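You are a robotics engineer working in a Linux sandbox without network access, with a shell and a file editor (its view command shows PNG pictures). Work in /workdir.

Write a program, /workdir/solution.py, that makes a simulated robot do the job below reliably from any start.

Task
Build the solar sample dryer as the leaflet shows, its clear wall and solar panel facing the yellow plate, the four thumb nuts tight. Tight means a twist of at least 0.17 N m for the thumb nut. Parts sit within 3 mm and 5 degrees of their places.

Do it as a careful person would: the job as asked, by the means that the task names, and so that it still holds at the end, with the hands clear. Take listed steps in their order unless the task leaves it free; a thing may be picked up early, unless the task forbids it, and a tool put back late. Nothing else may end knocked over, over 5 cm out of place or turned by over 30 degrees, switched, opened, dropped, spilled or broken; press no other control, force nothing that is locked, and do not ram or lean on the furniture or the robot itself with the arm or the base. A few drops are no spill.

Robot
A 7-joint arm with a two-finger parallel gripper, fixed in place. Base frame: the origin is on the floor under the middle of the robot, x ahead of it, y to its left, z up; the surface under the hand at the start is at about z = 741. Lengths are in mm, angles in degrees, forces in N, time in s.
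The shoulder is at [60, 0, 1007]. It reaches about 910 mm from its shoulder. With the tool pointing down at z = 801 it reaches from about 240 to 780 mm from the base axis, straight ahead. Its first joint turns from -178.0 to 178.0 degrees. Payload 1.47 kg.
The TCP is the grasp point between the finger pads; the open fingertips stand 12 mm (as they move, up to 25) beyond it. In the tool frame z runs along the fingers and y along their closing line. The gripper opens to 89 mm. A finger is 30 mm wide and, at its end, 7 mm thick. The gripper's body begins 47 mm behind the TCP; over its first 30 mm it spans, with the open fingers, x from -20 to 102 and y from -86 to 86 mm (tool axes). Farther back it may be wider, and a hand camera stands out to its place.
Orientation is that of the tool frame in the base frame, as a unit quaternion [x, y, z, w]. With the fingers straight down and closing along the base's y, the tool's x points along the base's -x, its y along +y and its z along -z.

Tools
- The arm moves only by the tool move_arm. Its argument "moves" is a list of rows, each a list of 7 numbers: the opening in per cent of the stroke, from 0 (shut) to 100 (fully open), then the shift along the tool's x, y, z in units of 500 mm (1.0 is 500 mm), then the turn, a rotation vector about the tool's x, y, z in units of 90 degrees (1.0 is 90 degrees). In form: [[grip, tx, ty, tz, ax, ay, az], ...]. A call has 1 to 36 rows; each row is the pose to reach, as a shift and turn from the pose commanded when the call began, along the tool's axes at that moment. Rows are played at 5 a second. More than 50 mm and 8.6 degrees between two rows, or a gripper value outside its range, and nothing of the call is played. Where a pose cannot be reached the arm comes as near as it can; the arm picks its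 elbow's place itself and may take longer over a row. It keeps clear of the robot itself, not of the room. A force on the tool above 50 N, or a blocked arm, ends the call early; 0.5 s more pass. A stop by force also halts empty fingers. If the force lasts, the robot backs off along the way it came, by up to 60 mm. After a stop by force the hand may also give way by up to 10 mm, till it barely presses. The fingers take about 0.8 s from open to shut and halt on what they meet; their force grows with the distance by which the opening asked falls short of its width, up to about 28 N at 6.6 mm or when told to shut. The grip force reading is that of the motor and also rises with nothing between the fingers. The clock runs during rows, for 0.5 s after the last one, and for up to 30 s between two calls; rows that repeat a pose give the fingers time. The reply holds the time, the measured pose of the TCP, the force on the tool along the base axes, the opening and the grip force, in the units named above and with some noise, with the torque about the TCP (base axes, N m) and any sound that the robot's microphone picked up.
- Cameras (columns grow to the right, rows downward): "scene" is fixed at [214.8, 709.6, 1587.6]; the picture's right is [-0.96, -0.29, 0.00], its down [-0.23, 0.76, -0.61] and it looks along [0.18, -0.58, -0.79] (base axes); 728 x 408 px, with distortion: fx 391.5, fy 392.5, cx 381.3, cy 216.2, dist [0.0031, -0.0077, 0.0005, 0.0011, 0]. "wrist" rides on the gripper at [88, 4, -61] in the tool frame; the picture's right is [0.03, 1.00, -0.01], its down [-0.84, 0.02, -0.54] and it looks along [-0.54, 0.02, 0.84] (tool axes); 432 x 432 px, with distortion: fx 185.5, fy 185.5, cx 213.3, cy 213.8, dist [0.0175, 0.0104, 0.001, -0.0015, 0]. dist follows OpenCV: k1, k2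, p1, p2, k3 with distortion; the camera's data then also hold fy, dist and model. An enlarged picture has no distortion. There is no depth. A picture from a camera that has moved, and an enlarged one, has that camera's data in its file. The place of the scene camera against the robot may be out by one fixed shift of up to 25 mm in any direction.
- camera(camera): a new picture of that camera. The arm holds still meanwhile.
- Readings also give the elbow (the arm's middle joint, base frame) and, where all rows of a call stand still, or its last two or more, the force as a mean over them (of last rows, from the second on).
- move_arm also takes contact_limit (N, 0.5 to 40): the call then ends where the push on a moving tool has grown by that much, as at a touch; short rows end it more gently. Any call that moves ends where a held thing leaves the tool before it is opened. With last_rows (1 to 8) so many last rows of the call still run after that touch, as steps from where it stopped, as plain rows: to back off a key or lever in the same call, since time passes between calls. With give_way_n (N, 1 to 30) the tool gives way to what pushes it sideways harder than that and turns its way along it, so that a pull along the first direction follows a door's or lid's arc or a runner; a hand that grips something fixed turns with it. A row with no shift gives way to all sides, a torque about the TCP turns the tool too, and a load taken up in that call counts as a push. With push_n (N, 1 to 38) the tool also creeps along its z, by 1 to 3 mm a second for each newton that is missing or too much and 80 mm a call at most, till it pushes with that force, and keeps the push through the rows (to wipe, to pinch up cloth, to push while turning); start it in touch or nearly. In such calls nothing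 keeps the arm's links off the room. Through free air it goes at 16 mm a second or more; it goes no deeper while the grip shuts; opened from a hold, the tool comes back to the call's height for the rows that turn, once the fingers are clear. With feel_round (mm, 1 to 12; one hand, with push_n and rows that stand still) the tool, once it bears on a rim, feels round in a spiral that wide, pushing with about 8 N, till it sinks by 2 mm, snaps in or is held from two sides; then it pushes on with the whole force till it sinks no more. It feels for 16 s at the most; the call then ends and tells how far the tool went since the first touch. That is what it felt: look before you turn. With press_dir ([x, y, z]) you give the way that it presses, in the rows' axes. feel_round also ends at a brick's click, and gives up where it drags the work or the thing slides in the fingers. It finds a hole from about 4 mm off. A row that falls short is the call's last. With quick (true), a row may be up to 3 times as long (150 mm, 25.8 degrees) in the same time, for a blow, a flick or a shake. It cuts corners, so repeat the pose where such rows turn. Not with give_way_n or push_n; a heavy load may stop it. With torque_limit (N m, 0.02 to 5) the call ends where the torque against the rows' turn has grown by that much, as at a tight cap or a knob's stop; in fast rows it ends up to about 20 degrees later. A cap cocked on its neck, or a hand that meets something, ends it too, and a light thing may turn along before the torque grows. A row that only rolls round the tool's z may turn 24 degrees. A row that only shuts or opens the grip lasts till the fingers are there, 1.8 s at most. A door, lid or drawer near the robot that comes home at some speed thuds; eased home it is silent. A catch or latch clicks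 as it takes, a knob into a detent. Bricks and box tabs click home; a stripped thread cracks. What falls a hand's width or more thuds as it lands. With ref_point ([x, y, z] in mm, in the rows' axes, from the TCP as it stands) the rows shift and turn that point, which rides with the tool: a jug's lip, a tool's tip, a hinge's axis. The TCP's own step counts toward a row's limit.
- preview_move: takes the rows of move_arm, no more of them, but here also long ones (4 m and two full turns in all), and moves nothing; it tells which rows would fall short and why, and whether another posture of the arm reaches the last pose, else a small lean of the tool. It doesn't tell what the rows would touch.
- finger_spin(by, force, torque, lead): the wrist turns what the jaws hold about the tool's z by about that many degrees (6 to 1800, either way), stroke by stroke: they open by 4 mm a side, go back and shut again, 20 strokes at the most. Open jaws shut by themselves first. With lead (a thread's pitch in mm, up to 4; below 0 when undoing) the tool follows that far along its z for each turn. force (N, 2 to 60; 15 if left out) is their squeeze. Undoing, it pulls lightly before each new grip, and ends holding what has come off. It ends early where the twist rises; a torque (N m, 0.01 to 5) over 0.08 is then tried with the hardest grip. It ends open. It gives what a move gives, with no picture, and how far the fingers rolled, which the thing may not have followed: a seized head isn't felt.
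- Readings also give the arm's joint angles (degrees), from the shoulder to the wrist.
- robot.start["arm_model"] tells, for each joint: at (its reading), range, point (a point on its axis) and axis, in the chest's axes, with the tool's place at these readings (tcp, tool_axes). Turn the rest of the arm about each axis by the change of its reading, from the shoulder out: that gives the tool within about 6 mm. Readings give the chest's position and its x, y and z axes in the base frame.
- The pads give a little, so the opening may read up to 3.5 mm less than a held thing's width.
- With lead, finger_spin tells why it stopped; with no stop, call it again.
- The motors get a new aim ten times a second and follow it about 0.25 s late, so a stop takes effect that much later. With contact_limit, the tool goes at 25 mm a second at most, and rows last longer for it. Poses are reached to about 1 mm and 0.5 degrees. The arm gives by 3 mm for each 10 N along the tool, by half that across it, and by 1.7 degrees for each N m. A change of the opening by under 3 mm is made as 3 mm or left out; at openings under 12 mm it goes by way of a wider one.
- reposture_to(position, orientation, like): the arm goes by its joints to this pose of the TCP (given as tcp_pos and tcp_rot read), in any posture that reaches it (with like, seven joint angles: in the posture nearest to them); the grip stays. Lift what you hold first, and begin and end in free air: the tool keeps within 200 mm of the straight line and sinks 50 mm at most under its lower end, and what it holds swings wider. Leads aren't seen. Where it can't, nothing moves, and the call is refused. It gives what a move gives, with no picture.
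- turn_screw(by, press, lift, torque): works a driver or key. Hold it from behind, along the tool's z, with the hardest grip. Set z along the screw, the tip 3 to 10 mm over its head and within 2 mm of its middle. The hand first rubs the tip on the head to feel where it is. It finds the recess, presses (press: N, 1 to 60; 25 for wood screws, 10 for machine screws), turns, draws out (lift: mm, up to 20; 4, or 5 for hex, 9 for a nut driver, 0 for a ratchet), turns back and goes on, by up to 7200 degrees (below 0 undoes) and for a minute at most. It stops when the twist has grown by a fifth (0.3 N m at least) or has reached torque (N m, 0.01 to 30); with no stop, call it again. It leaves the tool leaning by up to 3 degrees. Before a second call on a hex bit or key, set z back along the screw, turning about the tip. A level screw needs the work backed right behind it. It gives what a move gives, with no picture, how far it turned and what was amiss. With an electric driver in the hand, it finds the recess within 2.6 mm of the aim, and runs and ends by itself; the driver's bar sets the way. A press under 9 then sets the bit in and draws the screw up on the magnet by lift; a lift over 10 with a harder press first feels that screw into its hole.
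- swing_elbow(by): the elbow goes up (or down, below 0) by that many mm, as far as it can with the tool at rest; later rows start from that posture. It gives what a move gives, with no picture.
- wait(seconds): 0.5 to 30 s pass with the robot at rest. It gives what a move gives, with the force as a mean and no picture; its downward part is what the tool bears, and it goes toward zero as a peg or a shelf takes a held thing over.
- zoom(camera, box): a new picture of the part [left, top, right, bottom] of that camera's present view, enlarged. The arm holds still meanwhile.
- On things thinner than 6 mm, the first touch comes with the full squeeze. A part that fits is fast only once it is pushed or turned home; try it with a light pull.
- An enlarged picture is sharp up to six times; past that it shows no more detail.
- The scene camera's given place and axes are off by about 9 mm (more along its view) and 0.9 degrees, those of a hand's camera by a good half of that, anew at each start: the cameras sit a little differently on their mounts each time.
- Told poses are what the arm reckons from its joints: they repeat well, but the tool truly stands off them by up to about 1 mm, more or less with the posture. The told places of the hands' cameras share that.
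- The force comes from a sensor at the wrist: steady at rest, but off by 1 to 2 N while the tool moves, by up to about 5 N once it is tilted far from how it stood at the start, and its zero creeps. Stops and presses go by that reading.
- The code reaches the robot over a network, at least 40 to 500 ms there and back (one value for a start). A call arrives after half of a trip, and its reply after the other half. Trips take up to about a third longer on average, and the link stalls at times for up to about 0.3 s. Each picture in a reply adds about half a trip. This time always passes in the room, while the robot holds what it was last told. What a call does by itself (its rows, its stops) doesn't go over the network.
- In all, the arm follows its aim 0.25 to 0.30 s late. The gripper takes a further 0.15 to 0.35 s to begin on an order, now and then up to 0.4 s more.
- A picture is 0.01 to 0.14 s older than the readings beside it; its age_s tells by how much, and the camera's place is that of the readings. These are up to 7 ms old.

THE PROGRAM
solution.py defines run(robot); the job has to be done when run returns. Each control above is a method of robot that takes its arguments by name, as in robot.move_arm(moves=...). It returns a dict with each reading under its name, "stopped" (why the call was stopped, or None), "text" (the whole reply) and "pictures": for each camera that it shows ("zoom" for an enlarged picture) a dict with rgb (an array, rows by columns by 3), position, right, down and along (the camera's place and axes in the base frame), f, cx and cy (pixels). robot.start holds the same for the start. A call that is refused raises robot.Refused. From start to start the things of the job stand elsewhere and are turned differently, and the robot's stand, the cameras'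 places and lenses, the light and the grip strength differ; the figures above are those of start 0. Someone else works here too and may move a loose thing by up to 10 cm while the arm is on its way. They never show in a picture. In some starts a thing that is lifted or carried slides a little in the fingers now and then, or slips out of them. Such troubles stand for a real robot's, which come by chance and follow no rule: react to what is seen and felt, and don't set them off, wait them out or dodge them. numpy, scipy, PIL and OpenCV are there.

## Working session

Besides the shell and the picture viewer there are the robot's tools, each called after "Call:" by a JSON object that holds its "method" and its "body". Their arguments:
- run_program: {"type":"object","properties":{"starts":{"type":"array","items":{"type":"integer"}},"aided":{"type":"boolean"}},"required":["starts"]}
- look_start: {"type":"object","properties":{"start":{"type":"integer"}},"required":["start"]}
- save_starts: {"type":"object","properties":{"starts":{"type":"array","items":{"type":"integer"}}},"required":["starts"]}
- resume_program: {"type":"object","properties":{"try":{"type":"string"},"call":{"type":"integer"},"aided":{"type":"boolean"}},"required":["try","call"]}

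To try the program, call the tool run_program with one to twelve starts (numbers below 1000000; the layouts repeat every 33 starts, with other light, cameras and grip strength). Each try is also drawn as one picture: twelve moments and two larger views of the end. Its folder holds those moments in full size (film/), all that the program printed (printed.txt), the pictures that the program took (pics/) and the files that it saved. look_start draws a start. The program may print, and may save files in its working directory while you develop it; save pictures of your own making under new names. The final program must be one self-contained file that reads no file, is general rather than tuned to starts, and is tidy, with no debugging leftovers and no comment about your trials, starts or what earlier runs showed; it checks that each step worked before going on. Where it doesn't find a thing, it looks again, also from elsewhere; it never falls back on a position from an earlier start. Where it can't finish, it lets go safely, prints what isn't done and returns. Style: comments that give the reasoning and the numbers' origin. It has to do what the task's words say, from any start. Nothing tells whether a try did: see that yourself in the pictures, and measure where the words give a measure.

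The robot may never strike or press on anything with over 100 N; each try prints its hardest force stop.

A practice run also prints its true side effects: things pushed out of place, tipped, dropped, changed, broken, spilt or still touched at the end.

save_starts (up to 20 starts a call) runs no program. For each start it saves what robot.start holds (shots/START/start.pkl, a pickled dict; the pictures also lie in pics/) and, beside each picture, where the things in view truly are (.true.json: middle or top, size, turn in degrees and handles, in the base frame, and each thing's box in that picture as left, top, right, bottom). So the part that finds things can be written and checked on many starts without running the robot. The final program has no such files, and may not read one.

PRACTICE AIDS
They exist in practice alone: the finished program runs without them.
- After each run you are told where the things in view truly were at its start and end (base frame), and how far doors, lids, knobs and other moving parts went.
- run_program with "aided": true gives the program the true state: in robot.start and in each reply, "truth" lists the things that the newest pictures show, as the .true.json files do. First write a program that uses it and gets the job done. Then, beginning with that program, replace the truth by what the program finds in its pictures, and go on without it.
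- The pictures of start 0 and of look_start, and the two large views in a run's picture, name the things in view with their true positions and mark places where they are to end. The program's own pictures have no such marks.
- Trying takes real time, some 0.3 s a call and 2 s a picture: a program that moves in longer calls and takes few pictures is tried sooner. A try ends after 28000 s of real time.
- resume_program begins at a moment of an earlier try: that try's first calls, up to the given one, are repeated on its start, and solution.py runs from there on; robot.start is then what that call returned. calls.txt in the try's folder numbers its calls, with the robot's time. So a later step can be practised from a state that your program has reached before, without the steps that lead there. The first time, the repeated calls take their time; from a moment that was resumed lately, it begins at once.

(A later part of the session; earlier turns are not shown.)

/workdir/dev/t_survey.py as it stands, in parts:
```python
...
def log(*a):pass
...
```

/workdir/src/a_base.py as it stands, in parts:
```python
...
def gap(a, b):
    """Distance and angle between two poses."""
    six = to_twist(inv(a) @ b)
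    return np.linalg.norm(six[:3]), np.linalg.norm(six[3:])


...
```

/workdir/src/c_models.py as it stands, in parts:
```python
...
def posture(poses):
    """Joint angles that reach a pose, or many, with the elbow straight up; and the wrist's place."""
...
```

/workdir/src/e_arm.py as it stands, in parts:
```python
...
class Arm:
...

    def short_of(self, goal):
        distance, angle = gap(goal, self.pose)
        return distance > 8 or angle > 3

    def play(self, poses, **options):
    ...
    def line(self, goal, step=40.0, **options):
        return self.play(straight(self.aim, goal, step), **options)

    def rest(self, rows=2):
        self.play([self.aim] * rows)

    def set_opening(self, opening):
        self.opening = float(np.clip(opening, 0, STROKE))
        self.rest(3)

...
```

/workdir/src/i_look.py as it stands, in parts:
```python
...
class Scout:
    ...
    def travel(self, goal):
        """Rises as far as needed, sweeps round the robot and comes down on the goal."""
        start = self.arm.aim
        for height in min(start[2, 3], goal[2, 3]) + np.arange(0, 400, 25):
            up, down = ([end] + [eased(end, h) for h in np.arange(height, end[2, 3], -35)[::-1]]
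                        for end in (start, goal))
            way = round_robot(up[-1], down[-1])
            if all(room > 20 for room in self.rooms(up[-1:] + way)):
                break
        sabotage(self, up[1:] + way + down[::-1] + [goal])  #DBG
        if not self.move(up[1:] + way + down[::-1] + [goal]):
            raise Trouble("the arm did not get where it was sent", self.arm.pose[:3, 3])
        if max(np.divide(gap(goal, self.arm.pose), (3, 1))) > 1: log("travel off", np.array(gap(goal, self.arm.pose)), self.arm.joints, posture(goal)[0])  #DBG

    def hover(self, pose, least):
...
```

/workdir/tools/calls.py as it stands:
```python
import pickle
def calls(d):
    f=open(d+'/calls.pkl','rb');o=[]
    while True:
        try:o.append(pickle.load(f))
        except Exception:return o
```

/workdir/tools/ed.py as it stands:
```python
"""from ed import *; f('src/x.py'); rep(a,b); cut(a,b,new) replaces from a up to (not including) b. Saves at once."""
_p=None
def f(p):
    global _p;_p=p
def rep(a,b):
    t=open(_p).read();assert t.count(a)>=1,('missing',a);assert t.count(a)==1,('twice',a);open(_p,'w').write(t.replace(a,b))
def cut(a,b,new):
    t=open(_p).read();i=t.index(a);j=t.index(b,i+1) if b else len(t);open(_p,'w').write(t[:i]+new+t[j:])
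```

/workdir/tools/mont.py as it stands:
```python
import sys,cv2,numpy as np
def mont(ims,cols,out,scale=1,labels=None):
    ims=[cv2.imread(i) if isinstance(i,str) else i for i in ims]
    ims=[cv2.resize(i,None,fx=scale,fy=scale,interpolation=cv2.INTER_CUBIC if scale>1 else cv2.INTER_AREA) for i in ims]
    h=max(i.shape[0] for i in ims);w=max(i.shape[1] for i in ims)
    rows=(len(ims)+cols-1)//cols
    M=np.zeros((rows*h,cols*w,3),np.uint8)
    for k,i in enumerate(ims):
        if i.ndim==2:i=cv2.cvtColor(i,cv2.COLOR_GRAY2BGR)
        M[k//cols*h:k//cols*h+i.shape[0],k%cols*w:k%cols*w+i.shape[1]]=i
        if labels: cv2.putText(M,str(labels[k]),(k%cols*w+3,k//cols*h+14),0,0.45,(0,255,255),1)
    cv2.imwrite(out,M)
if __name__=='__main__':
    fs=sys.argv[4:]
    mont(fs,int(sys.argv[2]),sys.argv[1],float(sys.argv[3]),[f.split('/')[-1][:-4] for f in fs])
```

```bash
cd /workdir && cat dev/debug.py tools/build.py && grep -h "travel off" runs/027_*/printed.txt | head -30; grep -c "travel off" runs/025_*/printed.txt
```

```text
np.set_printoptions(precision=2, suppress=True, linewidth=200)
import pickle, time as _time
_S = {'n': 0, 'job': None, 'truth': []}
def log(*a):
    j = _S['job']
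    print('%6.1f' % (j.arm.reply['time'] if j else 0), *[round(float(x), 2) if isinstance(x, (float, np.floating)) else x for x in a])
def note_truth(r):
    for t in r.get('truth', []):
        _S['truth'] = [u for u in _S['truth'] if u['name'] != t['name'] or np.linalg.norm(np.subtract(u['centre'], t['centre'])) > 15] + [t]
def show(tag, views, items):
    for v in views:
        im = cv2.resize(v.rgb[..., ::-1], None, fx=2, fy=2, interpolation=cv2.INTER_CUBIC)
        im = (255 * (im / 255) ** .75).astype(np.uint8)
        for k, t in enumerate(items):
            oth = [b for u in items if u is not t for b in u.boxes]
            for p in v.edges(t.shape, t.pose, oth)[1]:
                cv2.circle(im, tuple(np.rint(((p + .5) * 2 - .5) * 16).astype(int)), 14, [(0, 0, 255), (0, 255, 0), (255, 0, 255)][k % 3], -1, cv2.LINE_AA, 4)
        _S['n'] += 1
        cv2.imwrite('d%03d_%s.jpg' % (_S['n'], tag.replace(' ', '_')), im)
class Recorder:
    """Counts the calls."""
    def __init__(s, robot):
        s.robot, s.start, s.Refused = robot, robot.start, robot.Refused
        if 'resume' in _S:
            s.start = {**s.start, 'pictures': {k: {**v, 'rgb': np.zeros(v['shape'])} for k, v in pickle.loads(_S['resume'])['lenses'].items()}}
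            if 'tcp_pos' not in s.start: s.start = {**robot.wait(seconds=.5), 'pictures': s.start['pictures']}
    def __getattr__(s, name):
        def call(**kw):
            _S['calls'] = _S.get('calls', 0) + 1
            return getattr(s.robot, name)(**kw)
        return call
def state_of(j):
    w = j.world; g = j.finder.let_go
    return dict(scale=w.scale, bench=w.bench, things=[(t.name, t.pose) for t in w.things], corr=copy.deepcopy(j.cameras.correction), mount=j.cameras.mount,
                done=sum(KIT.values()) - sum(w.wanted.values()), eyes=list(j.eyes), aim=j.arm.aim, opening=j.arm.opening, call=_S.get('calls', 0), truth=_S['truth'],
                suspect=j.suspect, let_go=g and (g.name, g.pose), time=j.arm.reply['time'], ground=j.planner and j.planner.ground,
                lenses={k: {**{q: v[q] for q in ('position', 'right', 'down', 'along', 'f', 'cx', 'cy')}, 'shape': v['rgb'].shape} for k, v in j.cameras.lenses.items()})
def world_from(s, w=None):
    w = w or World(); w.set_sizes(s['scale'], s['bench']); w.things = [Thing(n, w.shapes[n], p) for n, p in s['things']]
    w.rear = w.dryer.pose[:3, 1] if w.named('base') else None
    for n, p, _ in STEPS[:s['done']]:
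        w.things.append(Thing(n, w.shapes[n], p)); w.join(w.things[-1], scaled(raised(p, -THREAD * (n == 'nut')), w.scale))
    return w
def keep(tag, j, views):
    _S['k'] = _S.get('k', 0) + 1; log('keep', _S['k'], tag)
    pickle.dump((state_of(j), [(v.rgb, v.pose, v.f, v.centre, v.robot, v.doubt) for v in views]), open('k%02d_%s.pkl' % (_S['k'], tag), 'wb'))
def checkpoint(j):
    _S.setdefault('cp', []).append(state_of(j)); pickle.dump(_S['cp'], open('checkpoints.pkl', 'wb'))
    if _S.get('calls', 0) - _S.get('calls0', 0) > _S.get('max_calls', 1200) or _S.get('troubles', 0) > _S.get('max_troubles', 8) or len(STEPS) - len(j.to_do) >= _S.get('last', 99):
        raise Hopeless('DEV CAP')
def troubled(t):
    log('TROUBLE', t); _S['troubles'] = _S.get('troubles', 0) + ('slipped' not in str(t))
def sabotage(j, path):
    """Lets go of the part on purpose, somewhere on the way, once in each of the listed steps."""
    k = len(STEPS) - len(j.to_do)
    if j.held and _S.get('moves') and k == int(j.world.scale * 1e6) % 18:
        _S['moves'] = 0; a = j.world.scale * 1e5; j.world.dryer.pose = shift(60 * np.cos(a), 60 * np.sin(a)) @ j.world.dryer.pose; log('SABOTAGE base belief moved')
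    if j.held and k in _S.get('drops', []):
        _S['drops'].remove(k); rng = np.random.default_rng(int(j.world.scale * 1e6) + k + _S.get('seed', 0))
        if rng.random() > _S.get('p', 1): return
        path = [j.arm.aim] + path; path = [p for a, b in zip(path, path[1:]) if gap(a, b)[0] > 1 for p in straight(a, b, 5)]
        n = rng.integers(len(path)); j.move(path[:n][::-6][::-1]); log('SABOTAGE', j.held.name, n, len(path))
        j.arm.set_opening(min(STROKE, j.held_width + 10)); j.arm.rest(); j.move = j.move
        part = j.part_with(); j.world.things.remove(part)
        raise Trouble(f"the {part.name} slipped out", part.middle)
def resume(j):
    if 'resume' in _S:
        s = pickle.loads(_S['resume']); w = world_from(s, j.world); c = j.cameras
        c.correction, c.mount, c.mounts = s['corr'], s['mount'], [s['mount']] * 40
        j.eyes, j.suspect, j.to_do, j.arm.aim, j.arm.opening = s['eyes'], s['suspect'], j.to_do[s['done']:], s['aim'], s['opening']
        if s['let_go']: j.finder.let_go = Thing(s['let_go'][0], w.shapes[s['let_go'][0]], s['let_go'][1])
        j.planner = Planner(w, c); j.planner.ground = s['ground']; j.build = j.follow_leaflet; _S['calls'] = _S['calls0'] = s['call']
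"""build.py [final] [extra.py] [key=value ...] [resume=RUN_startN:simtime]: concatenates src/*.py into solution.py; 'final' strips #DBG lines.
keys (dev): drops=[steps] p= seed= max_calls= max_troubles= last=step"""
import sys,glob,pickle
args=sys.argv[1:];final='final' in args;extra=[a for a in args if a.endswith('.py')]
files=sorted(glob.glob('src/*.py'))+([] if final else ['dev/debug.py'])+extra
t=''.join(open(f).read().rstrip('\n')+'\n\n\n' for f in files).rstrip('\n')+'\n'
for k,v in (a.split('=') for a in args if '=' in a):
    if k=='resume':
        r,i=v.split(':');C=pickle.load(open(f'runs/{r}/checkpoints.pkl','rb'));s=min(C,key=lambda s:abs(s['time']-float(i)));v=repr(pickle.dumps(s));print('try',r,'call',s['call'],'time',s['time'],'done',s['done'])
    t+=f'_S["{k}"] = {v}\n'
if final:t=''.join(l for l in t.splitlines(True) if '#DBG' not in l)
compile(t,'solution.py','exec');open('solution.py','w').write(t);print(len(t.splitlines()),'lines')
 990.7 travel off [3.49 0.19] [ -4.9 -41.3 -29.5 134.2 -23.8  72.5  22.1] [-46.56 -35.04  -0.   135.36  -0.1   67.69   0.47]
1321.8 travel off [2.17 1.05] [ 26.7 -25.9  -1.3 146.8   0.7  27.1  -0.7] [ 25.46 -25.81  -0.   147.07  -0.37  26.76   0.6 ]
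1327.3 travel off [3.23 0.92] [31.4 18.9  5.4 82.5 -1.  70.8  0.6] [35.93 18.63  0.   83.2  -0.03 70.18  0.23]
1329.3 travel off [3.11 0.74] [ 33.4 -13.5   7.3 135.9   5.3  25.7  -4. ] [ 40.87 -13.17  -0.   136.27  -0.34  24.92   0.54]
1336.3 travel off [3.03 0.74] [27.2 24.9  3.6 92.8 -1.  62.4  0.4] [30.09 24.98  0.   92.97 -0.   62.07  0.  ]
1805.7 travel off [3.25 0.22] [ 86.3 -53.9   8.3 162.7  13.3  39.3 -10.7] [ 95.01 -53.38  -0.   163.46   0.96  37.93  -1.7 ]
1817.0 travel off [3.03 0.36] [ 86.5   0.9  -4.6 110.7   0.5  68.5 -76. ] [ 82.24   0.84   0.   111.16  -0.    68.01 -75.52]
1891.6 travel off [3.53 0.74] [ 65.5 -54.1   3.9 157.8   5.6  52.8  -5.3] [ 70.59 -53.91  -0.   158.42   0.63  51.5   -1.5 ]
1893.5 travel off [3.26 0.62] [ 62.8 -15.1   7.9 122.9   2.6  64.7  -2.7] [ 72.05 -15.25  -0.   123.7    0.11  63.56  -0.76]
1895.7 travel off [3.95 0.69] [ 72.5 -39.3   9.8 155.3  12.7  32.6 -10.1] [ 82.62 -38.57  -0.   156.12   0.92  30.47  -1.53]
1899.9 travel off [3.88 0.55] [ 80.5 -57.1   9.7 158.4  13.   55.3 -11.6] [ 92.96 -56.37  -0.   159.41   0.65  52.98  -1.55]
1910.0 travel off [3.21 0.88] [ 67.1   3.9  21.2 105.4   1.2  80.4  25.2] [ 87.87   3.53   0.   105.92   2.44  79.47  23.89]
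1912.0 travel off [4.03 0.55] [ 63.3   4.6  19.  119.4   2.   66.3  18.1] [ 82.09   4.61   0.   119.38   3.49  65.56  16.9 ]
1918.8 travel off [3.66 0.62] [ 66.  -60.2   6.2 159.9   8.6  56.8  -8.1] [ 74.14 -59.87  -0.   160.7    0.67  55.17  -1.62]
1920.8 travel off [3.34 0.76] [ 59.2 -20.5   8.7 127.7   3.8  65.3  -3.8] [ 69.67 -20.46  -0.   128.31   0.12  64.15  -0.81]
1923.0 travel off [3.54 0.83] [ 71.9 -38.2  10.5 154.5  13.5  32.6 -10.7] [ 82.79 -37.55  -0.   155.52   0.91  30.05  -1.52]
1924.9 travel off [3.09 0.64] [ 71.  -15.5  18.1 127.1   6.9  52.3  -5.8] [ 91.12 -14.63  -0.   127.63   0.25  51.01  -0.83]
1926.8 travel off [3.58 0.77] [ 81.3 -50.7  13.8 160.4  19.8  39.1 -15.2] [ 95.83 -49.37  -0.   161.71   0.95  35.67  -1.65]
1938.8 travel off [3.4  0.86] [ 49.2   1.5  35.5 110.3  -0.8  69.2  82. ] [ 84.68   1.06   0.   110.9   -0.    68.05  81.24]
1940.8 travel off [3.86 0.82] [ 48.2  -3.2  35.  129.3   2.3  54.1  75.2] [ 83.82  -2.46  -0.   129.55   0.    52.93  76.74]
runs/025_start1/printed.txt:0
runs/025_start13/printed.txt:0
runs/025_start16/printed.txt:0
runs/025_start17/printed.txt:0
runs/025_start18/printed.txt:0
runs/025_start19/printed.txt:0
runs/025_start41/printed.txt:0
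runs/025_start43/printed.txt:0
runs/025_start48/printed.txt:0
runs/025_start5/printed.txt:0
```

```bash
cd /workdir && PYTHONPATH=tools python - <<'EOF'
from ed import *
f('src/e_arm.py')
rep('''    def short_of(self, goal):
        distance, angle = gap(goal, self.pose)
        return distance > 8 or angle > 3
''','''    def short_of(self, goal, limits=(8, 3)):
        return np.greater(gap(goal, self.pose), limits).any()
''')
rep('''    def set_opening(self, opening):
''','''    def true_up(self):
        """A stop by force can leave `aim` a little out. In free air that shows, as poses are
        otherwise reached to 1 mm and half a degree."""
        goal, limits = self.aim, (1.6, 0.8)
        if self.short_of(goal, limits):
            self.rest()
        if self.short_of(goal, limits):
            log("true up", np.array(gap(goal, self.pose)))  #DBG
            self.aim = self.pose
            self.line(goal)
            log("trued", np.array(gap(goal, self.pose)))  #DBG

    def set_opening(self, opening):
''')
f('src/i_look.py')
rep('''        if max(np.divide(gap(goal, self.arm.pose), (3, 1))) > 1: log("travel off", np.array(gap(goal, self.arm.pose)), self.arm.joints, posture(goal)[0])  #DBG
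''','''        self.arm.true_up()
''')
EOF
cat dev/t_survey.py; ls runs | tr '\n' ' '; df -h . | tail -1
```

```text
"""t_survey.py dirs..: re-runs the first survey of those tries and compares with the truth."""
exec(open('dev/off.py').read())
def log(*a):pass
for d in sys.argv[1:]:
    s,w,F,V=load(d+'/k01_survey.pkl');truth=pickle.load(open(d+'/checkpoints.pkl','rb'))[0]['truth'];t0=time.time();F.take_stock(V)
    un=[(u['name'],round(x)) for u in truth if (x:=min([np.linalg.norm(t.middle-u['centre']) for t in w.named(NAMES.get(u['name'],u['name']))],default=99))>4.5]
    print(d[5:],'%.0fs'%(time.time()-t0),'missing',w.missing(),'off',un,[(t.name,round(angle_between(t.pose[:3,2],UP))) for t in w.things if abs(t.pose[2,2])<.99],flush=True)
018_start0 018_start10 018_start11 018_start4 018_start7 018_start8 020_start16 020_start8 023_start16 024_start1 024_start12 024_start13 024_start14 024_start15 024_start2 024_start3 024_start5 024_start6 024_start7 024_start8 024_start9 025_start1 025_start13 025_start16 025_start17 025_start18 025_start19 025_start41 025_start43 025_start48 025_start5 026_start33 026_start35 026_start36 026_start37 026_start39 026_start40 026_start42 026_start44 026_start45 026_start47 026_start50 026_start52 027_start44 027_start66 027_start68 027_start69 027_start70 027_start72 027_start73 027_start75 027_start78 027_start80 027_start83 027_start85 /dev/vda        252G  8.9G   73G  11% /
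```

```bash
cd /workdir && cat src/f_world.py src/g_find.py
```

```text
# ---------------------------------------------------------------------------------------------
# What stands where
# ---------------------------------------------------------------------------------------------

class Thing:
    def __init__(self, name, shape, pose):
        self.name, self.shape, self.pose = name, shape, pose

    @property
    def boxes(self):
        return placed(self.pose, self.shape.boxes)

    @property
    def skin(self):
        return apply(self.pose, self.shape.skin)

    @property
    def middle(self):
        return apply(self.pose, self.shape.middle)

    def nearest_rest(self):
        """The third row of the resting pose that is most like the thing's, and its tilt from that."""
        turns = symmetries(self.name, self.shape)
        ups = np.array([(rest @ s)[2] for rest in rests(self.name, self.shape) for s in turns])
        tilts = angle_between(ups[:, :3], self.pose[2, :3])
        return ups[tilts.argmin()], tilts.min()

    def off(self, pose):
        """How far, in mm and degrees, the thing is from lying as it would at that pose."""
        angle = min(gap(pose, self.pose @ s)[1] for s in symmetries(self.name, self.shape))
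        return (np.linalg.norm(self.middle - apply(pose, self.shape.middle)),
                angle_between(pose[:3, 2], self.pose[:3, 2]) if self.name == "nut" else angle)


class Body:
    """What moves with the tool, in the tool's axes: the hand and perhaps a part."""

    def __init__(self, boxes):
        self.boxes, self.skin = boxes, skin(boxes, 16)
        self.corners = np.insert(skin(boxes, 1000), 3, 1, axis=1).T


class World:
    AMPLE = 30.0  # more room than this is never asked for

    def __init__(self):
        self.things, self.wanted = [], dict(KIT)
        self.rear = None  # the direction away from the base's yellow plate
        self.set_sizes(0.96, ROUGH_BENCH)

    def set_sizes(self, scale, bench):
        self.scale, self.bench, self.shapes = scale, bench, make_shapes(scale)

    def named(self, *names):
        return [thing for thing in self.things if thing.name in names]

    def besides(self, thing):
        return [other for other in self.things if other is not thing]

    def missing(self):
        return [name for name, count in self.wanted.items() if len(self.named(name)) < count]

    @property
    def dryer(self):
        """The base, with all that has been built on it."""
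        return self.named("base")[0]

    def join(self, thing, seat):
        self.things.remove(thing)
        self.wanted[thing.name] -= 1
        self.dryer.shape = self.shapes["base"] = self.dryer.shape.joined(thing.shape, seat)

    def round_about(self, thing):
        """The boxes of the other things that are near enough to hide some of this one."""
        return [b for other in self.besides(thing)
                if np.linalg.norm(other.middle - thing.middle) < other.shape.radius + thing.shape.radius + 80
                for b in other.boxes]

    def room(self, body, pose, things):
        """The least distance of the body at that pose from the bench and those things."""
        points = apply(pose, body.skin)
        room = min(self.AMPLE, points[:, 2].min() - self.bench)
        for thing in things:
            shape, local = thing.shape, apply(inv(thing.pose), points)
            near = local[(np.abs(local - shape.middle) < shape.size / 2 + max(room, 0) + 10).all(1)]
            if len(near):
                room = min(room, distances(near, shape.boxes).min(),
                           distances(apply(inv(pose) @ thing.pose, shape.skin), body.boxes).min())
        return room

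    def floors(self):
        """The level faces that are wide enough to lie on, each as its middle and radius."""
        return [(self.bench * UP, np.inf)] + [
            (apply(frame, half * UP), np.hypot(*half[:2])) for thing in self.things if thing.name != "fan"
            for frame, half in thing.boxes if frame[2, 2] > 0.999 and min(half[:2]) > 20]

    def at_rest(self, thing):
        """The thing's pose made exact, if it lies level on a floor within what a fit can tell."""
        up, tilt = thing.nearest_rest()
        pose = thing.pose @ about(thing.shape.middle, turn_onto(up[:3], thing.pose[2, :3]))
        above = min((pose[2, 3] - up[3] - middle[2] for middle, radius in self.floors()
                     if np.hypot(*(thing.middle - middle)[:2]) < radius), key=abs)
        if thing.name == "base" or (tilt < np.degrees(2 / thing.shape.radius) and abs(above) < 2.5):
            return raised(pose, -above)
        return None

    def twins(self, thing):
        """The other ways to read the same outline."""
        turns = [scaled(TWINS[thing.name], self.scale)] if thing.name in TWINS else []
        return [Thing(thing.name, thing.shape, thing.pose @ other) for other in turns]

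    def poise(self, thing):
        """How likely a thing is to lie as it does: by itself, leaning on another, or neither."""
        if self.room(thing.shape, thing.pose, self.named("base")) < -2.2:
            return 0.6
        if thing.nearest_rest()[1] < 6:
            return 1.0
        return 0.87 if distances(thing.skin, self.round_about(thing)).min() < 7 else 0.6

    def agreement(self, thing, views):
        return agreement(thing.shape, thing.pose, views, self.round_about(thing))

    def fit(self, thing, views, spread, reaches=(1.5, 1.0, 0.6, 0.4)):
        def place(x, _):
            return about(thing.middle, from_twist(x)) @ thing.pose

        x, _ = fit_edges(thing.shape, views, place, spread, self.round_about(thing), reaches)
        thing.pose = place(x, None)

    def refit(self, thing, views, reach=0.0, swing=0.0):
        """Fits a thing anew, searching `reach` mm and `swing` degrees round its pose."""
        if reach:
            step = max(1.0, reach / 12)
            shifts, turns = ticks(reach, step), ticks(swing, np.degrees(step / np.hypot(*thing.shape.size[:2] / 2)))
            poses = variations(thing.pose, shift(*thing.middle), shifts, shifts, [0], [0], [0], turns)
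            thing.pose = best_of(thing.shape, views, poses, thing.pose, self.round_about(thing), step)
        if thing.name not in ("base", "rack"):
            self.fit(thing, views, (3, 3, 2, 3, 3, 3), (2.5, 1.5, 1.0, 0.6))
        level = self.at_rest(thing)
        if level is not None:
            thing.pose = level
            self.fit(thing, views, (2, 2, 0.3, 0.05, 0.05, 2))
        return self.agreement(thing, views)

    def correct_to_twin(self, thing, views):
        """Turns a thing round if that explains clearly more of the pictures, and tells whether it does."""
        pose, likelihood = thing.pose, self.agreement(thing, views).evidence * self.poise(thing)
        for twin in self.twins(thing):
            thing.pose = twin.pose
            if self.refit(thing, views).evidence * self.poise(thing) > 1.1 * likelihood + 3:
                return True
        thing.pose = pose
        return False
# ---------------------------------------------------------------------------------------------
# Finding things: each straight edge in a picture suggests poses, and the rest of the shape's
# edges vote on them
# ---------------------------------------------------------------------------------------------

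class Sought:
    """A shape, prepared for trying many poses quickly."""

    LOOKS = unit([d for d in itertools.product(range(-2, 3), repeat=3) if max(map(abs, d)) == 2])

    def __init__(self, name, shape):
        self.shape, self.rests = shape, rests(name, shape)
        self.edges = shape.edges[np.random.default_rng(0).permutation(len(shape.edges))[:160]].astype(np.float32)
        self.shown = np.array([~hidden(self.edges[:, :3], shape.middle + 400 * look, shape.boxes)
                               for look in self.LOOKS])
        self.symmetries = symmetries(name, shape)
        self.sides, covered = [], np.zeros((0, 2, 3))
        for side in [*shape.sides, *shape.sides[:, ::-1]]:
            telling = np.linalg.norm(side[1] - side[0]) > (25 if shape.radius > 58 else 5)
            if telling and not (np.abs(covered - side).max((1, 2)) < 0.5).any():
                self.sides.append(side)
                covered = np.r_[covered, [apply(s, side) for s in self.symmetries]]

    def votes(self, poses, views, count):
        """A rough score for each pose, from `count` of the edge points."""
        total, weight = np.zeros(len(poses)), np.full(len(poses), 0.2 * count)
        middles = poses[:, :3, :3] @ self.shape.middle + poses[:, :3, 3]
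        for view in views:
            spare = self.shape.radius * view.f / 600
            near = np.flatnonzero((np.abs(view.project(middles) - view.size / 2) < view.size / 2 + spare).all(1))
            for some in np.array_split(near, len(near) // 3000 + 1) if len(near) else []:
                looks = np.einsum("nij,ni->nj", poses[some, :3, :3], view.eye - middles[some])
                seen = (inv(view.pose) @ poses[some]).astype(np.float32)
                turns = seen[:, :3, :3].transpose(0, 2, 1)
                match, length = view.match(self.edges[:count, :3] @ turns + seen[:, None, :3, 3],
                                           self.edges[:count, 3:] @ turns, view.coarse_code)
                length = length * self.shown[(looks @ self.LOOKS.T).argmax(1), :count]
                total[some] += (match * length).sum(1)
                weight[some] += length.sum(1)
        return total / weight

    def best(self, poses, views, count, keep):
        return poses[np.argsort(-self.votes(poses, views, count))[:keep]]

    def resting_on(self, floor, view, strokes):
        """Poses, at rest on a floor of that height, that put a side of the shape on a stroke."""
        rays, poses = np.r_[strokes, strokes[:, ::-1]], [np.zeros((0, 4, 4))]
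        rays = rays[(rays[..., 2] < -0.2).all(1)]
        for rest, side in itertools.product(self.rests, self.sides):
            a, b = apply(rest, side)
            if hidden(side.mean(0)[None], apply(inv(rest), [0, 0, 900]), self.shape.boxes)[0]:
                continue
            ends = view.eye + rays * ((floor + np.array([a[2], b[2]]) - view.eye[2]) / rays[..., 2])[..., None]
            run = (ends[:, 1] - ends[:, 0]) * [1, 1, 0]
            full = np.hypot(*(b - a)[:2])
            short = full - np.linalg.norm(run, axis=1)
            # A piece of a level side will do, if it begins at the side's end.
            fits = (short > -2.5) & (short < (0.62 * full if abs(a[2] - b[2]) < 1 else 5))
            starts = ends[fits, 0] - unit(run[fits]) * np.minimum(short[fits, None] / 2, 1.2)
            yaws = heading(run[fits].T) - heading(b - a)
            poses.append(from_twists(starts, yaws[:, None] * UP) @ shift(*-a) @ rest)
        return np.concatenate(poses)

    def along(self, start, end):
        """Poses, at any slant, that put a side of the shape on this line in space."""
        poses = [np.zeros((0, 4, 4))]
        for (p, q), (a, b) in itertools.product([(start, end), (end, start)], self.sides):
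            short = np.linalg.norm(b - a) - np.linalg.norm(q - p)
            if -3 < short < 0.62 * np.linalg.norm(b - a):
                way = unit(q - p)
                lever = np.linalg.norm(np.cross(self.edges[:, :3] - a, unit(b - a)), axis=1).max()
                rolls = np.arange(0, 360, np.clip(np.degrees(4 / lever), 2.5, 12))
                poses.append(from_twists(p - way * min(short / 2, 1.2), rolls[:, None] * way)
                             @ turn_onto(b - a, way) @ shift(*-a))
        return np.concatenate(poses)

    def distinct(self, poses, count):
        """The first so many of the poses that differ by more than the shape's symmetries."""
        corners = self.shape.middle + CORNERS[[0, 3, 5, 6]] * self.shape.size / 2
        kept, marks = [], np.zeros((0, 4, 3))
        for pose in poses:
            if not (np.linalg.norm(marks - apply(pose, corners), axis=2).max(1) < 7).any():
                kept.append(pose)
                marks = np.r_[marks, [apply(pose @ s, corners) for s in self.symmetries]]
                if len(kept) == count:
                    break
        return kept


def lines_in_space(views, bench, known):
    """The ends of the straight edges that several pictures agree on, and that lie on none of the
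    known boxes; the clearest first."""
    lines = [np.zeros((0, 2, 3))]
    for a, b in itertools.combinations(views, 2):
        if np.linalg.norm(a.eye - b.eye) > 260:
            continue
        # A stroke and its camera span a plane; the edge is where two such planes meet.
        planes_a, planes_b = (unit(np.cross(v.strokes[:, 0], v.strokes[:, 1])) for v in (a, b))
        depths = (planes_b @ (b.eye - a.eye)) / (a.strokes @ planes_b.T + 1e-9)
        heights = a.eye[2] + a.strokes[..., 2:] * depths - bench
        i, j = np.nonzero(((heights > -4) & (heights < 220)).all(1) & (np.abs(planes_a @ planes_b.T) < 0.99))
        ends = a.eye + a.strokes[i] * depths[i, :, j][..., None]
        run = b.strokes[j, 1:] - b.strokes[j, :1]
        low, high = np.sort(dot(unit(ends - b.eye) - b.strokes[j, :1], run) / dot(run, run)).T
        lines.append(ends[np.minimum(high, 1) - np.maximum(low, 0) > 0.6 * (np.maximum(high, 1) - np.minimum(low, 0))])
    lines = np.concatenate(lines)[:30000]
    if not len(lines):
        return []
    runs = lines[:, 1:] - lines[:, :1]
    points, support = lines[:, :1] + np.linspace(0.05, 0.95, 9)[:, None] * runs, 0
    for view in views:
        match, length = view.match(apply(inv(view.pose), points), unit(runs) @ view.pose[:3, :3], view.coarse_code)
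        support = support + ((match - 0.35) * (length > 0)).mean(1)
    return [lines[k] for k in np.argsort(-support * np.linalg.norm(runs[:, 0], axis=1)**0.3)[:2000]
            if np.median(distances(points[k], known)) > 2]


class Finder:
    FOUND = 0.28  # even a blurred, grainy camera matches a true pose better than this
    EXPECTED = 0.2  # less will do where no wide search has had the chance to fit noise

    def __init__(self, world):
        self.world = world
        self.doubted = []  # things that a close look did not bear out
        self.let_go = None  # the part that last left the fingers, as it was then in the base's axes

    def homes(self, name):
        """Where the kit's stands would hold a part, with the play that they leave it."""
        world, stand, places = self.world, None, []
        if name.endswith("wall"):
            stand, places = "rack", [shift(x, y, RACK_FLOOR) @ turn(x=lean) for y, _ in RACK_SLOTS
                                     for x in (-2, 0, 2) for lean in ticks(6, 1.5)]
        elif name == "mast":
            stand, places = "holder", [shift(z=HOLDER_FLOOR)]
        elif name == "panel":
            stand, places = "holder", [shift(0, PEG_Y, PEG_TOP - PANEL_BORE) @ turn(z=a) for a in range(0, 360, 90)]
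        poses = [thing.pose @ scaled(place, world.scale) for thing in world.named(stand) for place in places]
        poses = list(self.vacant(np.reshape(poses, (-1, 4, 4)), world.shapes[name]))
        if self.let_go and self.let_go.name == name:  # a rod, a groove or a socket may have guided its fall
            falls = [base.pose @ raised(self.let_go.pose, -depth) for base in world.named("base")
                     for depth in np.arange(-4, self.let_go.skin[:, 2].min(), 2)]
            poses += [pose for pose in falls if world.room(world.shapes[name], pose, world.things) < 1]
        return np.reshape(poses, (-1, 4, 4))

    def suggestions(self, sought, views, lines):
        """Poses that the pictures' strokes, and those lines in space, suggest; the best first."""
        poses = []
        for view, (middle, radius) in itertools.product(views, self.world.floors()):
            if radius == np.inf or view.shows(middle + 0.5 * radius * CORNERS).any():
                some = sought.resting_on(middle[2], view, view.strokes)
                poses.append(sought.best(some[np.hypot(*(some[:, :2, 3] - middle[:2]).T) < radius], [view], 60, 100))
        slanted = (some for line in lines if len(some := sought.along(*line)))
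        poses += [sought.best(some, views, 60, 20) for some in itertools.islice(slanted, 100)]
        return self.vacant(sought.best(np.concatenate(poses), views, 160, 3000), sought.shape)[:800]

    def brassy(self, sought, views, count):
        """Poses at the spots, just over a floor, that are yellower than their surroundings. A nut
        on its rim shows few clear edges, but brass is the deepest colour in the kit."""
        spots = []
        for view, (middle, radius) in itertools.product(views, self.world.floors()):
            rows, columns = np.nonzero((view.yellow == cv2.dilate(view.yellow, np.ones((15, 15))))
                                       & (view.yellow > packed(0.02)))
            rays = view.rays(np.c_[columns, rows])
            points = view.eye + rays * (middle[2] + 12 - view.eye[2]) / np.minimum(rays[:, 2:], -0.01)
            spots += list(points[np.hypot(*(points - middle)[:, :2].T) < radius])
        spots, known = np.reshape(spots, (-1, 3)), self.known_boxes()
        spots, poses = spots[distances(spots, known) > 3], []
        if len(spots):
            shown = np.array([view.shows(spots, known) for view in views])
            values = np.array([sample(view.yellow, view.project(spots[None]))[0] for view in views])
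            spots = spots[np.argsort(-(values * shown).sum(0) / (shown.sum(0) + 1))]
        while len(spots) and len(poses) < count * len(sought.rests):
            for rest in sought.rests:
                pose = shift(*spots[0] - [*apply(rest, sought.shape.middle)[:2], 12]) @ rest
                yaws = range(0, 360, 15 if abs(rest[2, 2]) < 0.5 else 360)
                some = variations(pose, shift(*spots[0]), ticks(6, 1.5), ticks(6, 1.5), [0], [0], [0], yaws)
                poses.append(max(sought.best(some, views, 160, 25), key=lambda p: self.world.agreement(
                    Thing("nut", sought.shape, p), views).evidence))
            spots = spots[np.linalg.norm(spots - spots[0], axis=1) > 15]
        return poses

    def vacant(self, poses, shape):
        """The poses that don't put the shape's middle where a known thing is."""
        middles = poses[:, :3] @ np.r_[shape.middle, 1]
        vacant = distances(middles, self.known_boxes()) > 1
        for thing in self.world.things:
            vacant &= np.linalg.norm(middles - thing.middle, axis=1) > 10
        return poses[vacant]

    def known_boxes(self):
        return [b for thing in self.world.things for b in thing.boxes]

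    def find(self, name, views, count, lines):
        """Up to so many things of that name besides the known ones, each with its agreement."""
        shapes, at_home = self.world.shapes, []
        # A short wall would fit on a long one's edges and the other way round, so both are tried.
        for rival in (name, "black wall" if name == "louvred wall" else "louvred wall")[:1 + name.endswith("wall")]:
            sought = Sought(rival, shapes[rival])
            poses = sought.distinct(sought.best(self.homes(rival), views, 160, 120), 10)
            at_home += [Thing(rival, shapes[rival], pose) for pose in poses]
        found = [(thing, seen) for thing, seen in self.confirm(at_home, [], views) if thing.name == name]
        if len(found) < count or lines:
            sought = Sought(name, shapes[name])
            poses = sought.distinct(self.suggestions(sought, views, lines), 3 * count + 6)
            poses += self.brassy(sought, views, count + 3) if name == "nut" else []
            found = self.confirm([thing for thing, _ in found], [Thing(name, shapes[name], p) for p in poses], views)
        if _S.get("verbose"): log("  cand", name, *["|" * (k == count) + "%.2f/%.1f" % s[:2] for k, (t, s) in enumerate(found[:count + 2])])  #DBG
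        return found[:count]

    def confirm(self, at_home, astray, views):
        """Those of the guessed things that hold up when they are fitted; the surest first."""
        world, found = self.world, []
        for thing in at_home + astray + [twin for guess in astray for twin in world.twins(guess)]:
            if thing.name == "base" and dot(thing.pose[:3, 1], world.rear) < 0:
                thing.pose = thing.pose @ turn(z=180)  # pushed aside, it still faces much the same way
            seen = world.refit(thing, self.showing(thing, views))
            doubts = sum(other.name == thing.name and max(other.off(thing.pose)) < 6 for other in self.doubted)
            if doubts < 3 and (seen.sureness > self.EXPECTED if thing in at_home
                               else seen.sureness > self.FOUND and self.credible(thing, views)):
                found.append((thing, seen))
        # Of readings of the same edges, the true one explains most and would not topple.
        kept = []
        found.sort(key=lambda pair: -pair[1].evidence * world.poise(pair[0]))
        for thing, seen in found:
            if all(distances(thing.skin, other.boxes).min() > -1 for other, _ in kept):
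                kept.append((thing, seen))
        return sorted(kept, key=lambda pair: -pair[1].sureness)

    def credible(self, thing, views):
        """A thing rests on something and passes through nothing, and more than a rim of it has to show."""
        world = self.world
        return (abs(world.room(thing.shape, thing.pose, world.things)) < 3.5
                and any(world.agreement(thing, [view]).sights > 0.4 for view in views))

    def doubt(self, thing, pose):
        """Forgets a thing that proved not to be at that pose, or of no use there."""
        self.doubted.append(Thing(thing.name, thing.shape, pose))
        self.world.things.remove(thing)

    def spot_base(self, view):
        """The base as one picture shows it, with its evidence. Its size isn't known yet, so its
        distance is left free."""
        world, best = self.world, (None, 0)
        sought = Sought("base", world.shapes["base"])
        poses = np.concatenate([sought.resting_on(ROUGH_BENCH + d, view, view.strokes) for d in ticks(48, 6)])
        strips = [[(x, y, DECK) for x in ticks(45, 3)] for y in (-82.5, -65)]  # on the plate, and beside it
        for pose, yaw in itertools.product(sought.distinct(sought.best(poses, [view], 160, 200), 4), (0, 180)):
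            base = Thing("base", sought.shape, pose @ turn(z=yaw))
            world.fit(base, [view], (4, 4, 10, 1, 1, 2), (4, 3, 2, 1))
            seen = world.agreement(base, [view])
            plate, deck = (view.colours(apply(base.pose, np.multiply(s, world.scale))) + 20 for s in strips)
            if seen.match > self.FOUND and seen.evidence > best[1] and len(plate) and len(deck):
                red, _, blue = np.median(plate, 0) / np.median(deck, 0)
                if red > 1.3 and red > 1.2 * blue:
                    best = base, seen.evidence
        return best

    @staticmethod
    def showing(thing, views):
        return [view for view in views if view.shows(thing.skin[::5]).any()]

    def take_stock(self, views, fallen=False):
        """Forgets things that are no longer in their places, and finds missing ones. With
        `fallen`, it also looks for things that lean on others."""
        known = list(self.world.things)
        unseen = [thing for thing in known if not self.still_there(thing, views)]
        self.find_missing(views, fallen)  # a fallen part may be all that hides them
        if gone := [thing for thing in unseen if not self.still_there(thing, views)]:
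            log("forget", [(thing.name, thing.middle) for thing in gone])  #DBG
            self.world.things = [thing for thing in known if thing not in gone]
            self.find_missing(views, fallen)
        self.name_long_walls(views)

    def still_there(self, thing, views):
        views, pose = self.showing(thing, views), thing.pose
        if (thing.name == "leaflet" or self.world.agreement(thing, views).sights < 1.2
                or self.world.refit(thing, views, 6, 5).match > self.FOUND):
            return True
        thing.pose = pose
        return False

    def find_missing(self, views, fallen):
        world, unexplained, explained = self.world, views, 0
        for name in world.missing():
            for thing in world.things[explained:]:
                others = world.round_about(thing)
                unexplained = [view.without(thing.shape, thing.pose, others) for view in unexplained]
            explained = len(world.things)
            lines = lines_in_space(unexplained, world.bench, self.known_boxes()) if fallen else []
            found = self.find(name, unexplained, world.wanted[name] - len(world.named(name)), lines)
            log("found", name, [(t.middle.round(), round(angle_between(t.pose[:3, 2], UP)), np.array(s[:2])) for t, s in found])  #DBG
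            world.things += [thing for thing, _ in found]

    def name_long_walls(self, views):
        """The black and the clear wall have one shape; the darker is the black one."""
        walls = self.world.named("black wall", "clear wall")
        tones = [np.concatenate([view.colours(wall.middle + 0.98 * (wall.skin - wall.middle),
                                              self.world.round_about(wall)) for view in views]) for wall in walls]
        if len(walls) == 2 and min(map(len, tones)) > 100:
            log("wall tones", [np.median(t) for t in tones])  #DBG
            darker = int(np.median(tones[1]) < np.median(tones[0]))
            walls[darker].name, walls[1 - darker].name = "black wall", "clear wall"
```

```bash
cd /workdir && python tools/build.py && (OMP_NUM_THREADS=1 timeout 560 python dev/t_survey.py runs/027_start{44,66,68,69,70,72} runs/025_start{1,13,16} > /tmp/a.txt 2>&1 & OMP_NUM_THREADS=1 timeout 560 python dev/t_survey.py runs/027_start{73,75,78,80,83,85} runs/025_start{17,18,5} > /tmp/b.txt 2>&1; wait; cat /tmp/a.txt /tmp/b.txt)
```

```text
2370 lines
027_start44 48s missing ['leaflet'] off [] []
027_start66 56s missing [] off [] []
027_start68 43s missing [] off [] []
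027_start69 46s missing ['leaflet'] off [] []
027_start70 50s missing ['leaflet'] off [] []
027_start72 53s missing [] off [] []
025_start1 50s missing ['leaflet', 'post'] off [('grooved post', 53)] []
025_start13 53s missing [] off [] []
025_start16 41s missing ['leaflet'] off [] [('panel', 67)]
027_start73 42s missing ['leaflet', 'panel'] off [('solar panel', 99)] []
027_start75 47s missing ['leaflet'] off [] []
027_start78 54s missing ['leaflet'] off [] []
027_start80 46s missing ['leaflet'] off [] []
027_start83 45s missing ['leaflet'] off [] []
027_start85 51s missing [] off [] []
025_start17 48s missing ['leaflet'] off [] []
025_start18 46s missing ['leaflet'] off [] []
025_start5 50s missing ['leaflet'] off [] []
```

```bash
cd /workdir && grep -E "found|keep" runs/025_start1/printed.txt | head -24 | cut -c1-250; echo; grep -E "found|keep" runs/027_start73/printed.txt | head -20 | cut -c1-250; grep -h "found leaflet" runs/027_*/printed.txt | awk '$1<200' | cut -c1-150
```

```text
 125.9 keep 1 survey
 125.9 found leaflet [(array([733., 448., 867.]), 0, array([0.87, 1.17]))]
 125.9 found rack [(array([392., 494., 752.]), 0, array([0.65, 4.13]))]
 125.9 found roof [(array([592.,   0., 754.]), 0, array([0.59, 4.33]))]
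 125.9 found screen [(array([247., 340., 760.]), 0, array([0.67, 6.41])), (array([122., 503., 760.]), 0, array([0.57, 5.38]))]
 125.9 found black wall [(array([404., 505., 788.]), 0, array([0.77, 2.01]))]
 125.9 found clear wall [(array([428., 529., 788.]), 0, array([0.64, 1.61]))]
 125.9 found louvred wall [(array([379., 482., 788.]), 0, array([0.72, 2.34])), (array([355., 459., 788.]), 0, array([0.68, 2.18]))]
 125.9 found holder [(array([809., -33., 757.]), 0, array([0.59, 3.04]))]
 125.9 found panel [(array([786.,  70., 766.]), 38, array([0.7 , 2.81]))]
 125.9 found post [(array([419.,  77., 787.]), 0, array([0.57, 4.65])), (array([619., 197., 787.]), 0, array([0.58, 3.66])), (array([380., 151., 787.]), 0, array([0.54, 5.9 ]))]
 125.9 found fan [(array([773., 185., 755.]), 0, array([0.65, 3.  ]))]
 125.9 found nut [(array([613., 328., 749.]), 0, array([0.88, 3.31])), (array([676., 194., 749.]), 0, array([0.88, 3.13])), (array([352., 379., 749.]), 0, array([0.82, 3.21])), (array([383., 221., 749.]), 0, array([0.76, 5.29]))]
 125.9 found mast [(array([772., -68., 783.]), 0, array([0.61, 0.94]))]
 284.4 keep 2 survey
 284.4 found post [(array([463., 104., 787.]), 0, array([0.56, 2.1 ]))]
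 491.8 keep 3 round
1796.1 keep 4 round
1796.1 found panel [(array([785.,  79., 762.]), 49, array([0.65, 6.  ]))]
1796.1 found mast [(array([725.,  35., 748.]), 90, array([0.78, 6.  ]))]
1876.8 keep 5 round
1876.8 found panel [(array([791.,  75., 762.]), 49, array([0.65, 6.  ]))]
1916.2 keep 6 round
1916.2 found panel [(array([807.,  62., 762.]), 51, array([0.62, 6.  ]))]

 116.0 keep 1 survey
 116.0 found leaflet [(array([718., 640., 870.]), 0, array([0.87, 0.96]))]
 116.0 found rack [(array([352., 607., 755.]), 0, array([0.65, 3.8 ]))]
 116.0 found roof [(array([594., 126., 757.]), 0, array([0.62, 5.67]))]
 116.0 found screen [(array([213., 495., 763.]), 0, array([0.73, 5.27])), (array([187., 718., 763.]), 0, array([0.74, 3.08]))]
 116.0 found black wall [(array([365., 619., 791.]), 1, array([0.68, 1.77]))]
 116.0 found clear wall [(array([388., 643., 790.]), 0, array([0.57, 1.63]))]
 116.0 found louvred wall [(array([316., 570., 791.]), 0, array([0.74, 2.23])), (array([339., 594., 791.]), 1, array([0.71, 1.94]))]
 116.0 found holder [(array([791.,  98., 760.]), 0, array([0.6 , 2.93]))]
 116.0 found panel [(array([880., 199., 766.]), 0, array([0.69, 2.76]))]
 116.0 found post [(array([871.,  12., 790.]), 0, array([0.55, 2.73])), (array([709., 285., 790.]), 0, array([0.55, 2.71])), (array([693., -10., 790.]), 0, array([0.53, 3.61])), (array([428., 186., 790.]), 0, array([0.54, 3.07]))]
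 116.0 found fan [(array([734., 183., 758.]), 0, array([0.61, 3.  ]))]
 116.0 found nut [(array([641., 272., 752.]), 0, array([0.87, 3.7 ])), (array([425., 240., 751.]), 0, array([0.86, 3.81])), (array([382., 312., 751.]), 0, array([0.84, 4.64])), (array([396., 426., 751.]), 0, array([0.83, 5.  ]))]
 116.0 found mast [(array([755.,  60., 786.]), 0, array([0.63, 1.54]))]
 199.2 keep 2 round
 199.2 found post [(array([709., 285., 790.]), 0, array([0.61, 6.  ]))]
 331.1 keep 3 round
 331.1 found base [(array([551., 398., 801.]), 0, array([0.72, 5.84]))]
 428.8 keep 4 round
 428.8 found post [(array([679., 160., 757.]), 90, array([0.7 , 5.53]))]
 121.3 found leaflet [(array([517., 658., 866.]), 0, array([0.84, 1.31]))]
 140.7 found leaflet [(array([ 782., -209.,  869.]), 0, array([0.81, 1.82]))]
 123.5 found leaflet [(array([794., 224., 882.]), 0, array([0.77, 1.74]))]
 130.8 found leaflet [(array([698., 593., 872.]), 0, array([0.89, 1.14]))]
 122.7 found leaflet [(array([600., 603., 873.]), 0, array([0.9 , 1.37]))]
 117.4 found leaflet [(array([793., 140., 873.]), 0, array([0.8, 2. ]))]
 116.0 found leaflet [(array([718., 640., 870.]), 0, array([0.87, 0.96]))]
 142.3 found leaflet [(array([683., 556., 860.]), 0, array([0.8 , 1.21]))]
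 120.0 found leaflet [(array([-36., 119., 859.]), 1, array([0.38, 1.09]))]
 143.7 found leaflet [(array([835., 309., 855.]), 0, array([0.86, 1.22]))]
 129.5 found leaflet [(array([690., 437., 870.]), 0, array([0.91, 1.6 ]))]
 129.8 found leaflet [(array([ 795., -149.,  870.]), 1, array([0.82, 1.94]))]
```

```bash
cd /workdir && cat dev/off.py; grep -n "def agreement" -A32 src/d_view.py; grep -n "leaflet" src/*.py
```

```text
import glob,sys,pickle,time
sys.path.insert(0,'tools')
from mont import mont
from calls import calls
exec(compile(''.join(open(f).read() for f in sorted(glob.glob('src/*.py'))+['dev/debug.py']),'all','exec'))
NAMES={'grooved post':'post','drying screen':'screen','dryer roof':'roof','dryer fan':'fan','square mast':'mast','solar panel':'panel','thumb nut':'nut','dryer base':'base'}
def load(path):
    """k*.pkl -> state, world, finder, views"""
    s,raw=pickle.load(open(path,'rb'));w=world_from(s);F=Finder(w);V=[]
    if s.get('let_go'):F.let_go=Thing(s['let_go'][0],w.shapes[s['let_go'][0]],s['let_go'][1])
    for rgb,P,f,c,robot,doubt in raw:V.append(View(dict(rgb=rgb,position=P[:3,3],right=P[:3,0],down=P[:3,1],along=P[:3,2],f=f,cx=c[0]+.5,cy=c[1]+.5),np.eye(4),robot,doubt))
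    return s,w,F,V
import json
def view_of(d,call,s,camera='wrist',width=None):
    """The View of a run's zoom call, with the calibration of state s."""
    p=json.load(open(f'{d}/pics/{call:03d}_zoom.json'));p['rgb']=cv2.imread(f'{d}/pics/{call:03d}_zoom.png')[...,::-1].copy()
    camera='wrist' if p['rgb'].shape[0]==p['rgb'].shape[1] else 'scene';robot=[]
    if width is not None and camera=='wrist': robot=placed(camera_pose(p)@inv(s['mount']),hand_boxes(width,s['mount']@s['corr']['wrist']))
    v=View(p,s['corr'][camera],robot,0.15 if camera=='wrist' else 0.7);v.camera=camera;v.tool=camera_pose(p)@inv(s['mount']);return v
def zooms(d):
    N=sorted(int(p.split('/')[-1].split('_')[0]) for p in glob.glob(d+'/pics/*_zoom.json'))
    return list(zip(N,[float(l.split()[1]) for l in open(d+'/calls.txt') if 'zoom' in l]))
214:def agreement(shape, pose, views, others):
215-    """How well the shape's edges lie on those of the pictures (0 is chance, about 0.7 a clear
216-    sight), how much of the shape shows, counted in whole sights, the two in one number, and how
217-    much edge the shape explains."""
218-    total, weight, sights = np.zeros(3), np.full(3, 1e-6), 0.0
219-    for view in views:
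220-        edges = shape.edges_from(apply(inv(pose), view.eye))
221-        shown = view.shows(apply(pose, edges[:, :3]), others)
222-        if shown.any():
223-            seen, edges = inv(view.pose) @ pose, edges[None, shown]
224-            match, length = view.match(apply(seen, edges[..., :3]), edges[..., 3:] @ seen[:3, :3].T, view.fine_code)
225-            axis = np.abs(edges[0, :, 3:]).argmax(1)
226-            total += np.bincount(axis, (match * length)[0], 3)
227-            weight += np.bincount(axis, length[0], 3)
228-            sights += np.count_nonzero(length) / len(shown)
229-    # The three axes count nearly alike; else any long line would pass for a long part.
230-    match = np.average(total / weight, weights=weight / (weight + 20 * sights + 1))
231-    return Agreement(match, sights, match * sights / (sights + 0.3), total.sum() - 0.25 * weight.sum())
232-
233-
234-def best_of(shape, views, poses, nominal, others, coarseness):
235-    """The pose, of many near the nominal one, whose edges best match the pictures."""
236-    poses, total = np.asarray(poses, np.float32), np.zeros(len(poses))
237-    for view in views:
238-        points, _, normals = view.edges(shape, nominal, others)
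239-        if len(points) < 8:
240-            continue
241-        every = len(points) // 160 + 1
242-        blur = max(0.9, 0.4 * coarseness * view.pixels_per_mm(apply(nominal, points.mean(0))))
243-        code = edge_code(view.tones, blur, 2.2 * view.grain / blur)
244-        seen = inv(view.pose).astype(np.float32) @ poses
245-        local = points[::every].astype(np.float32) @ seen[:, :3, :3].transpose(0, 2, 1)
246-        match = sample(code, view.pixels(local + seen[:, None, :3, 3])) * doubled(normals[::every])
src/c_models.py:19:KIT = {"base": 1, "leaflet": 1, "rack": 1, "roof": 1, "screen": 2, "black wall": 1, "clear wall": 1,
src/c_models.py:62:        "leaflet": Shape(scale, 8, [box(420, (6, 306), (-0.5, 0), turn(x=60))],
src/g_find.py:276:        if (thing.name == "leaflet" or self.world.agreement(thing, views).sights < 1.2
src/j_job.py:1:# The leaflet's steps: the part, its seat on the base, and the heights over the seat of the rims
src/j_job.py:380:        self.follow_leaflet()
src/j_job.py:382:    def follow_leaflet(self):
```

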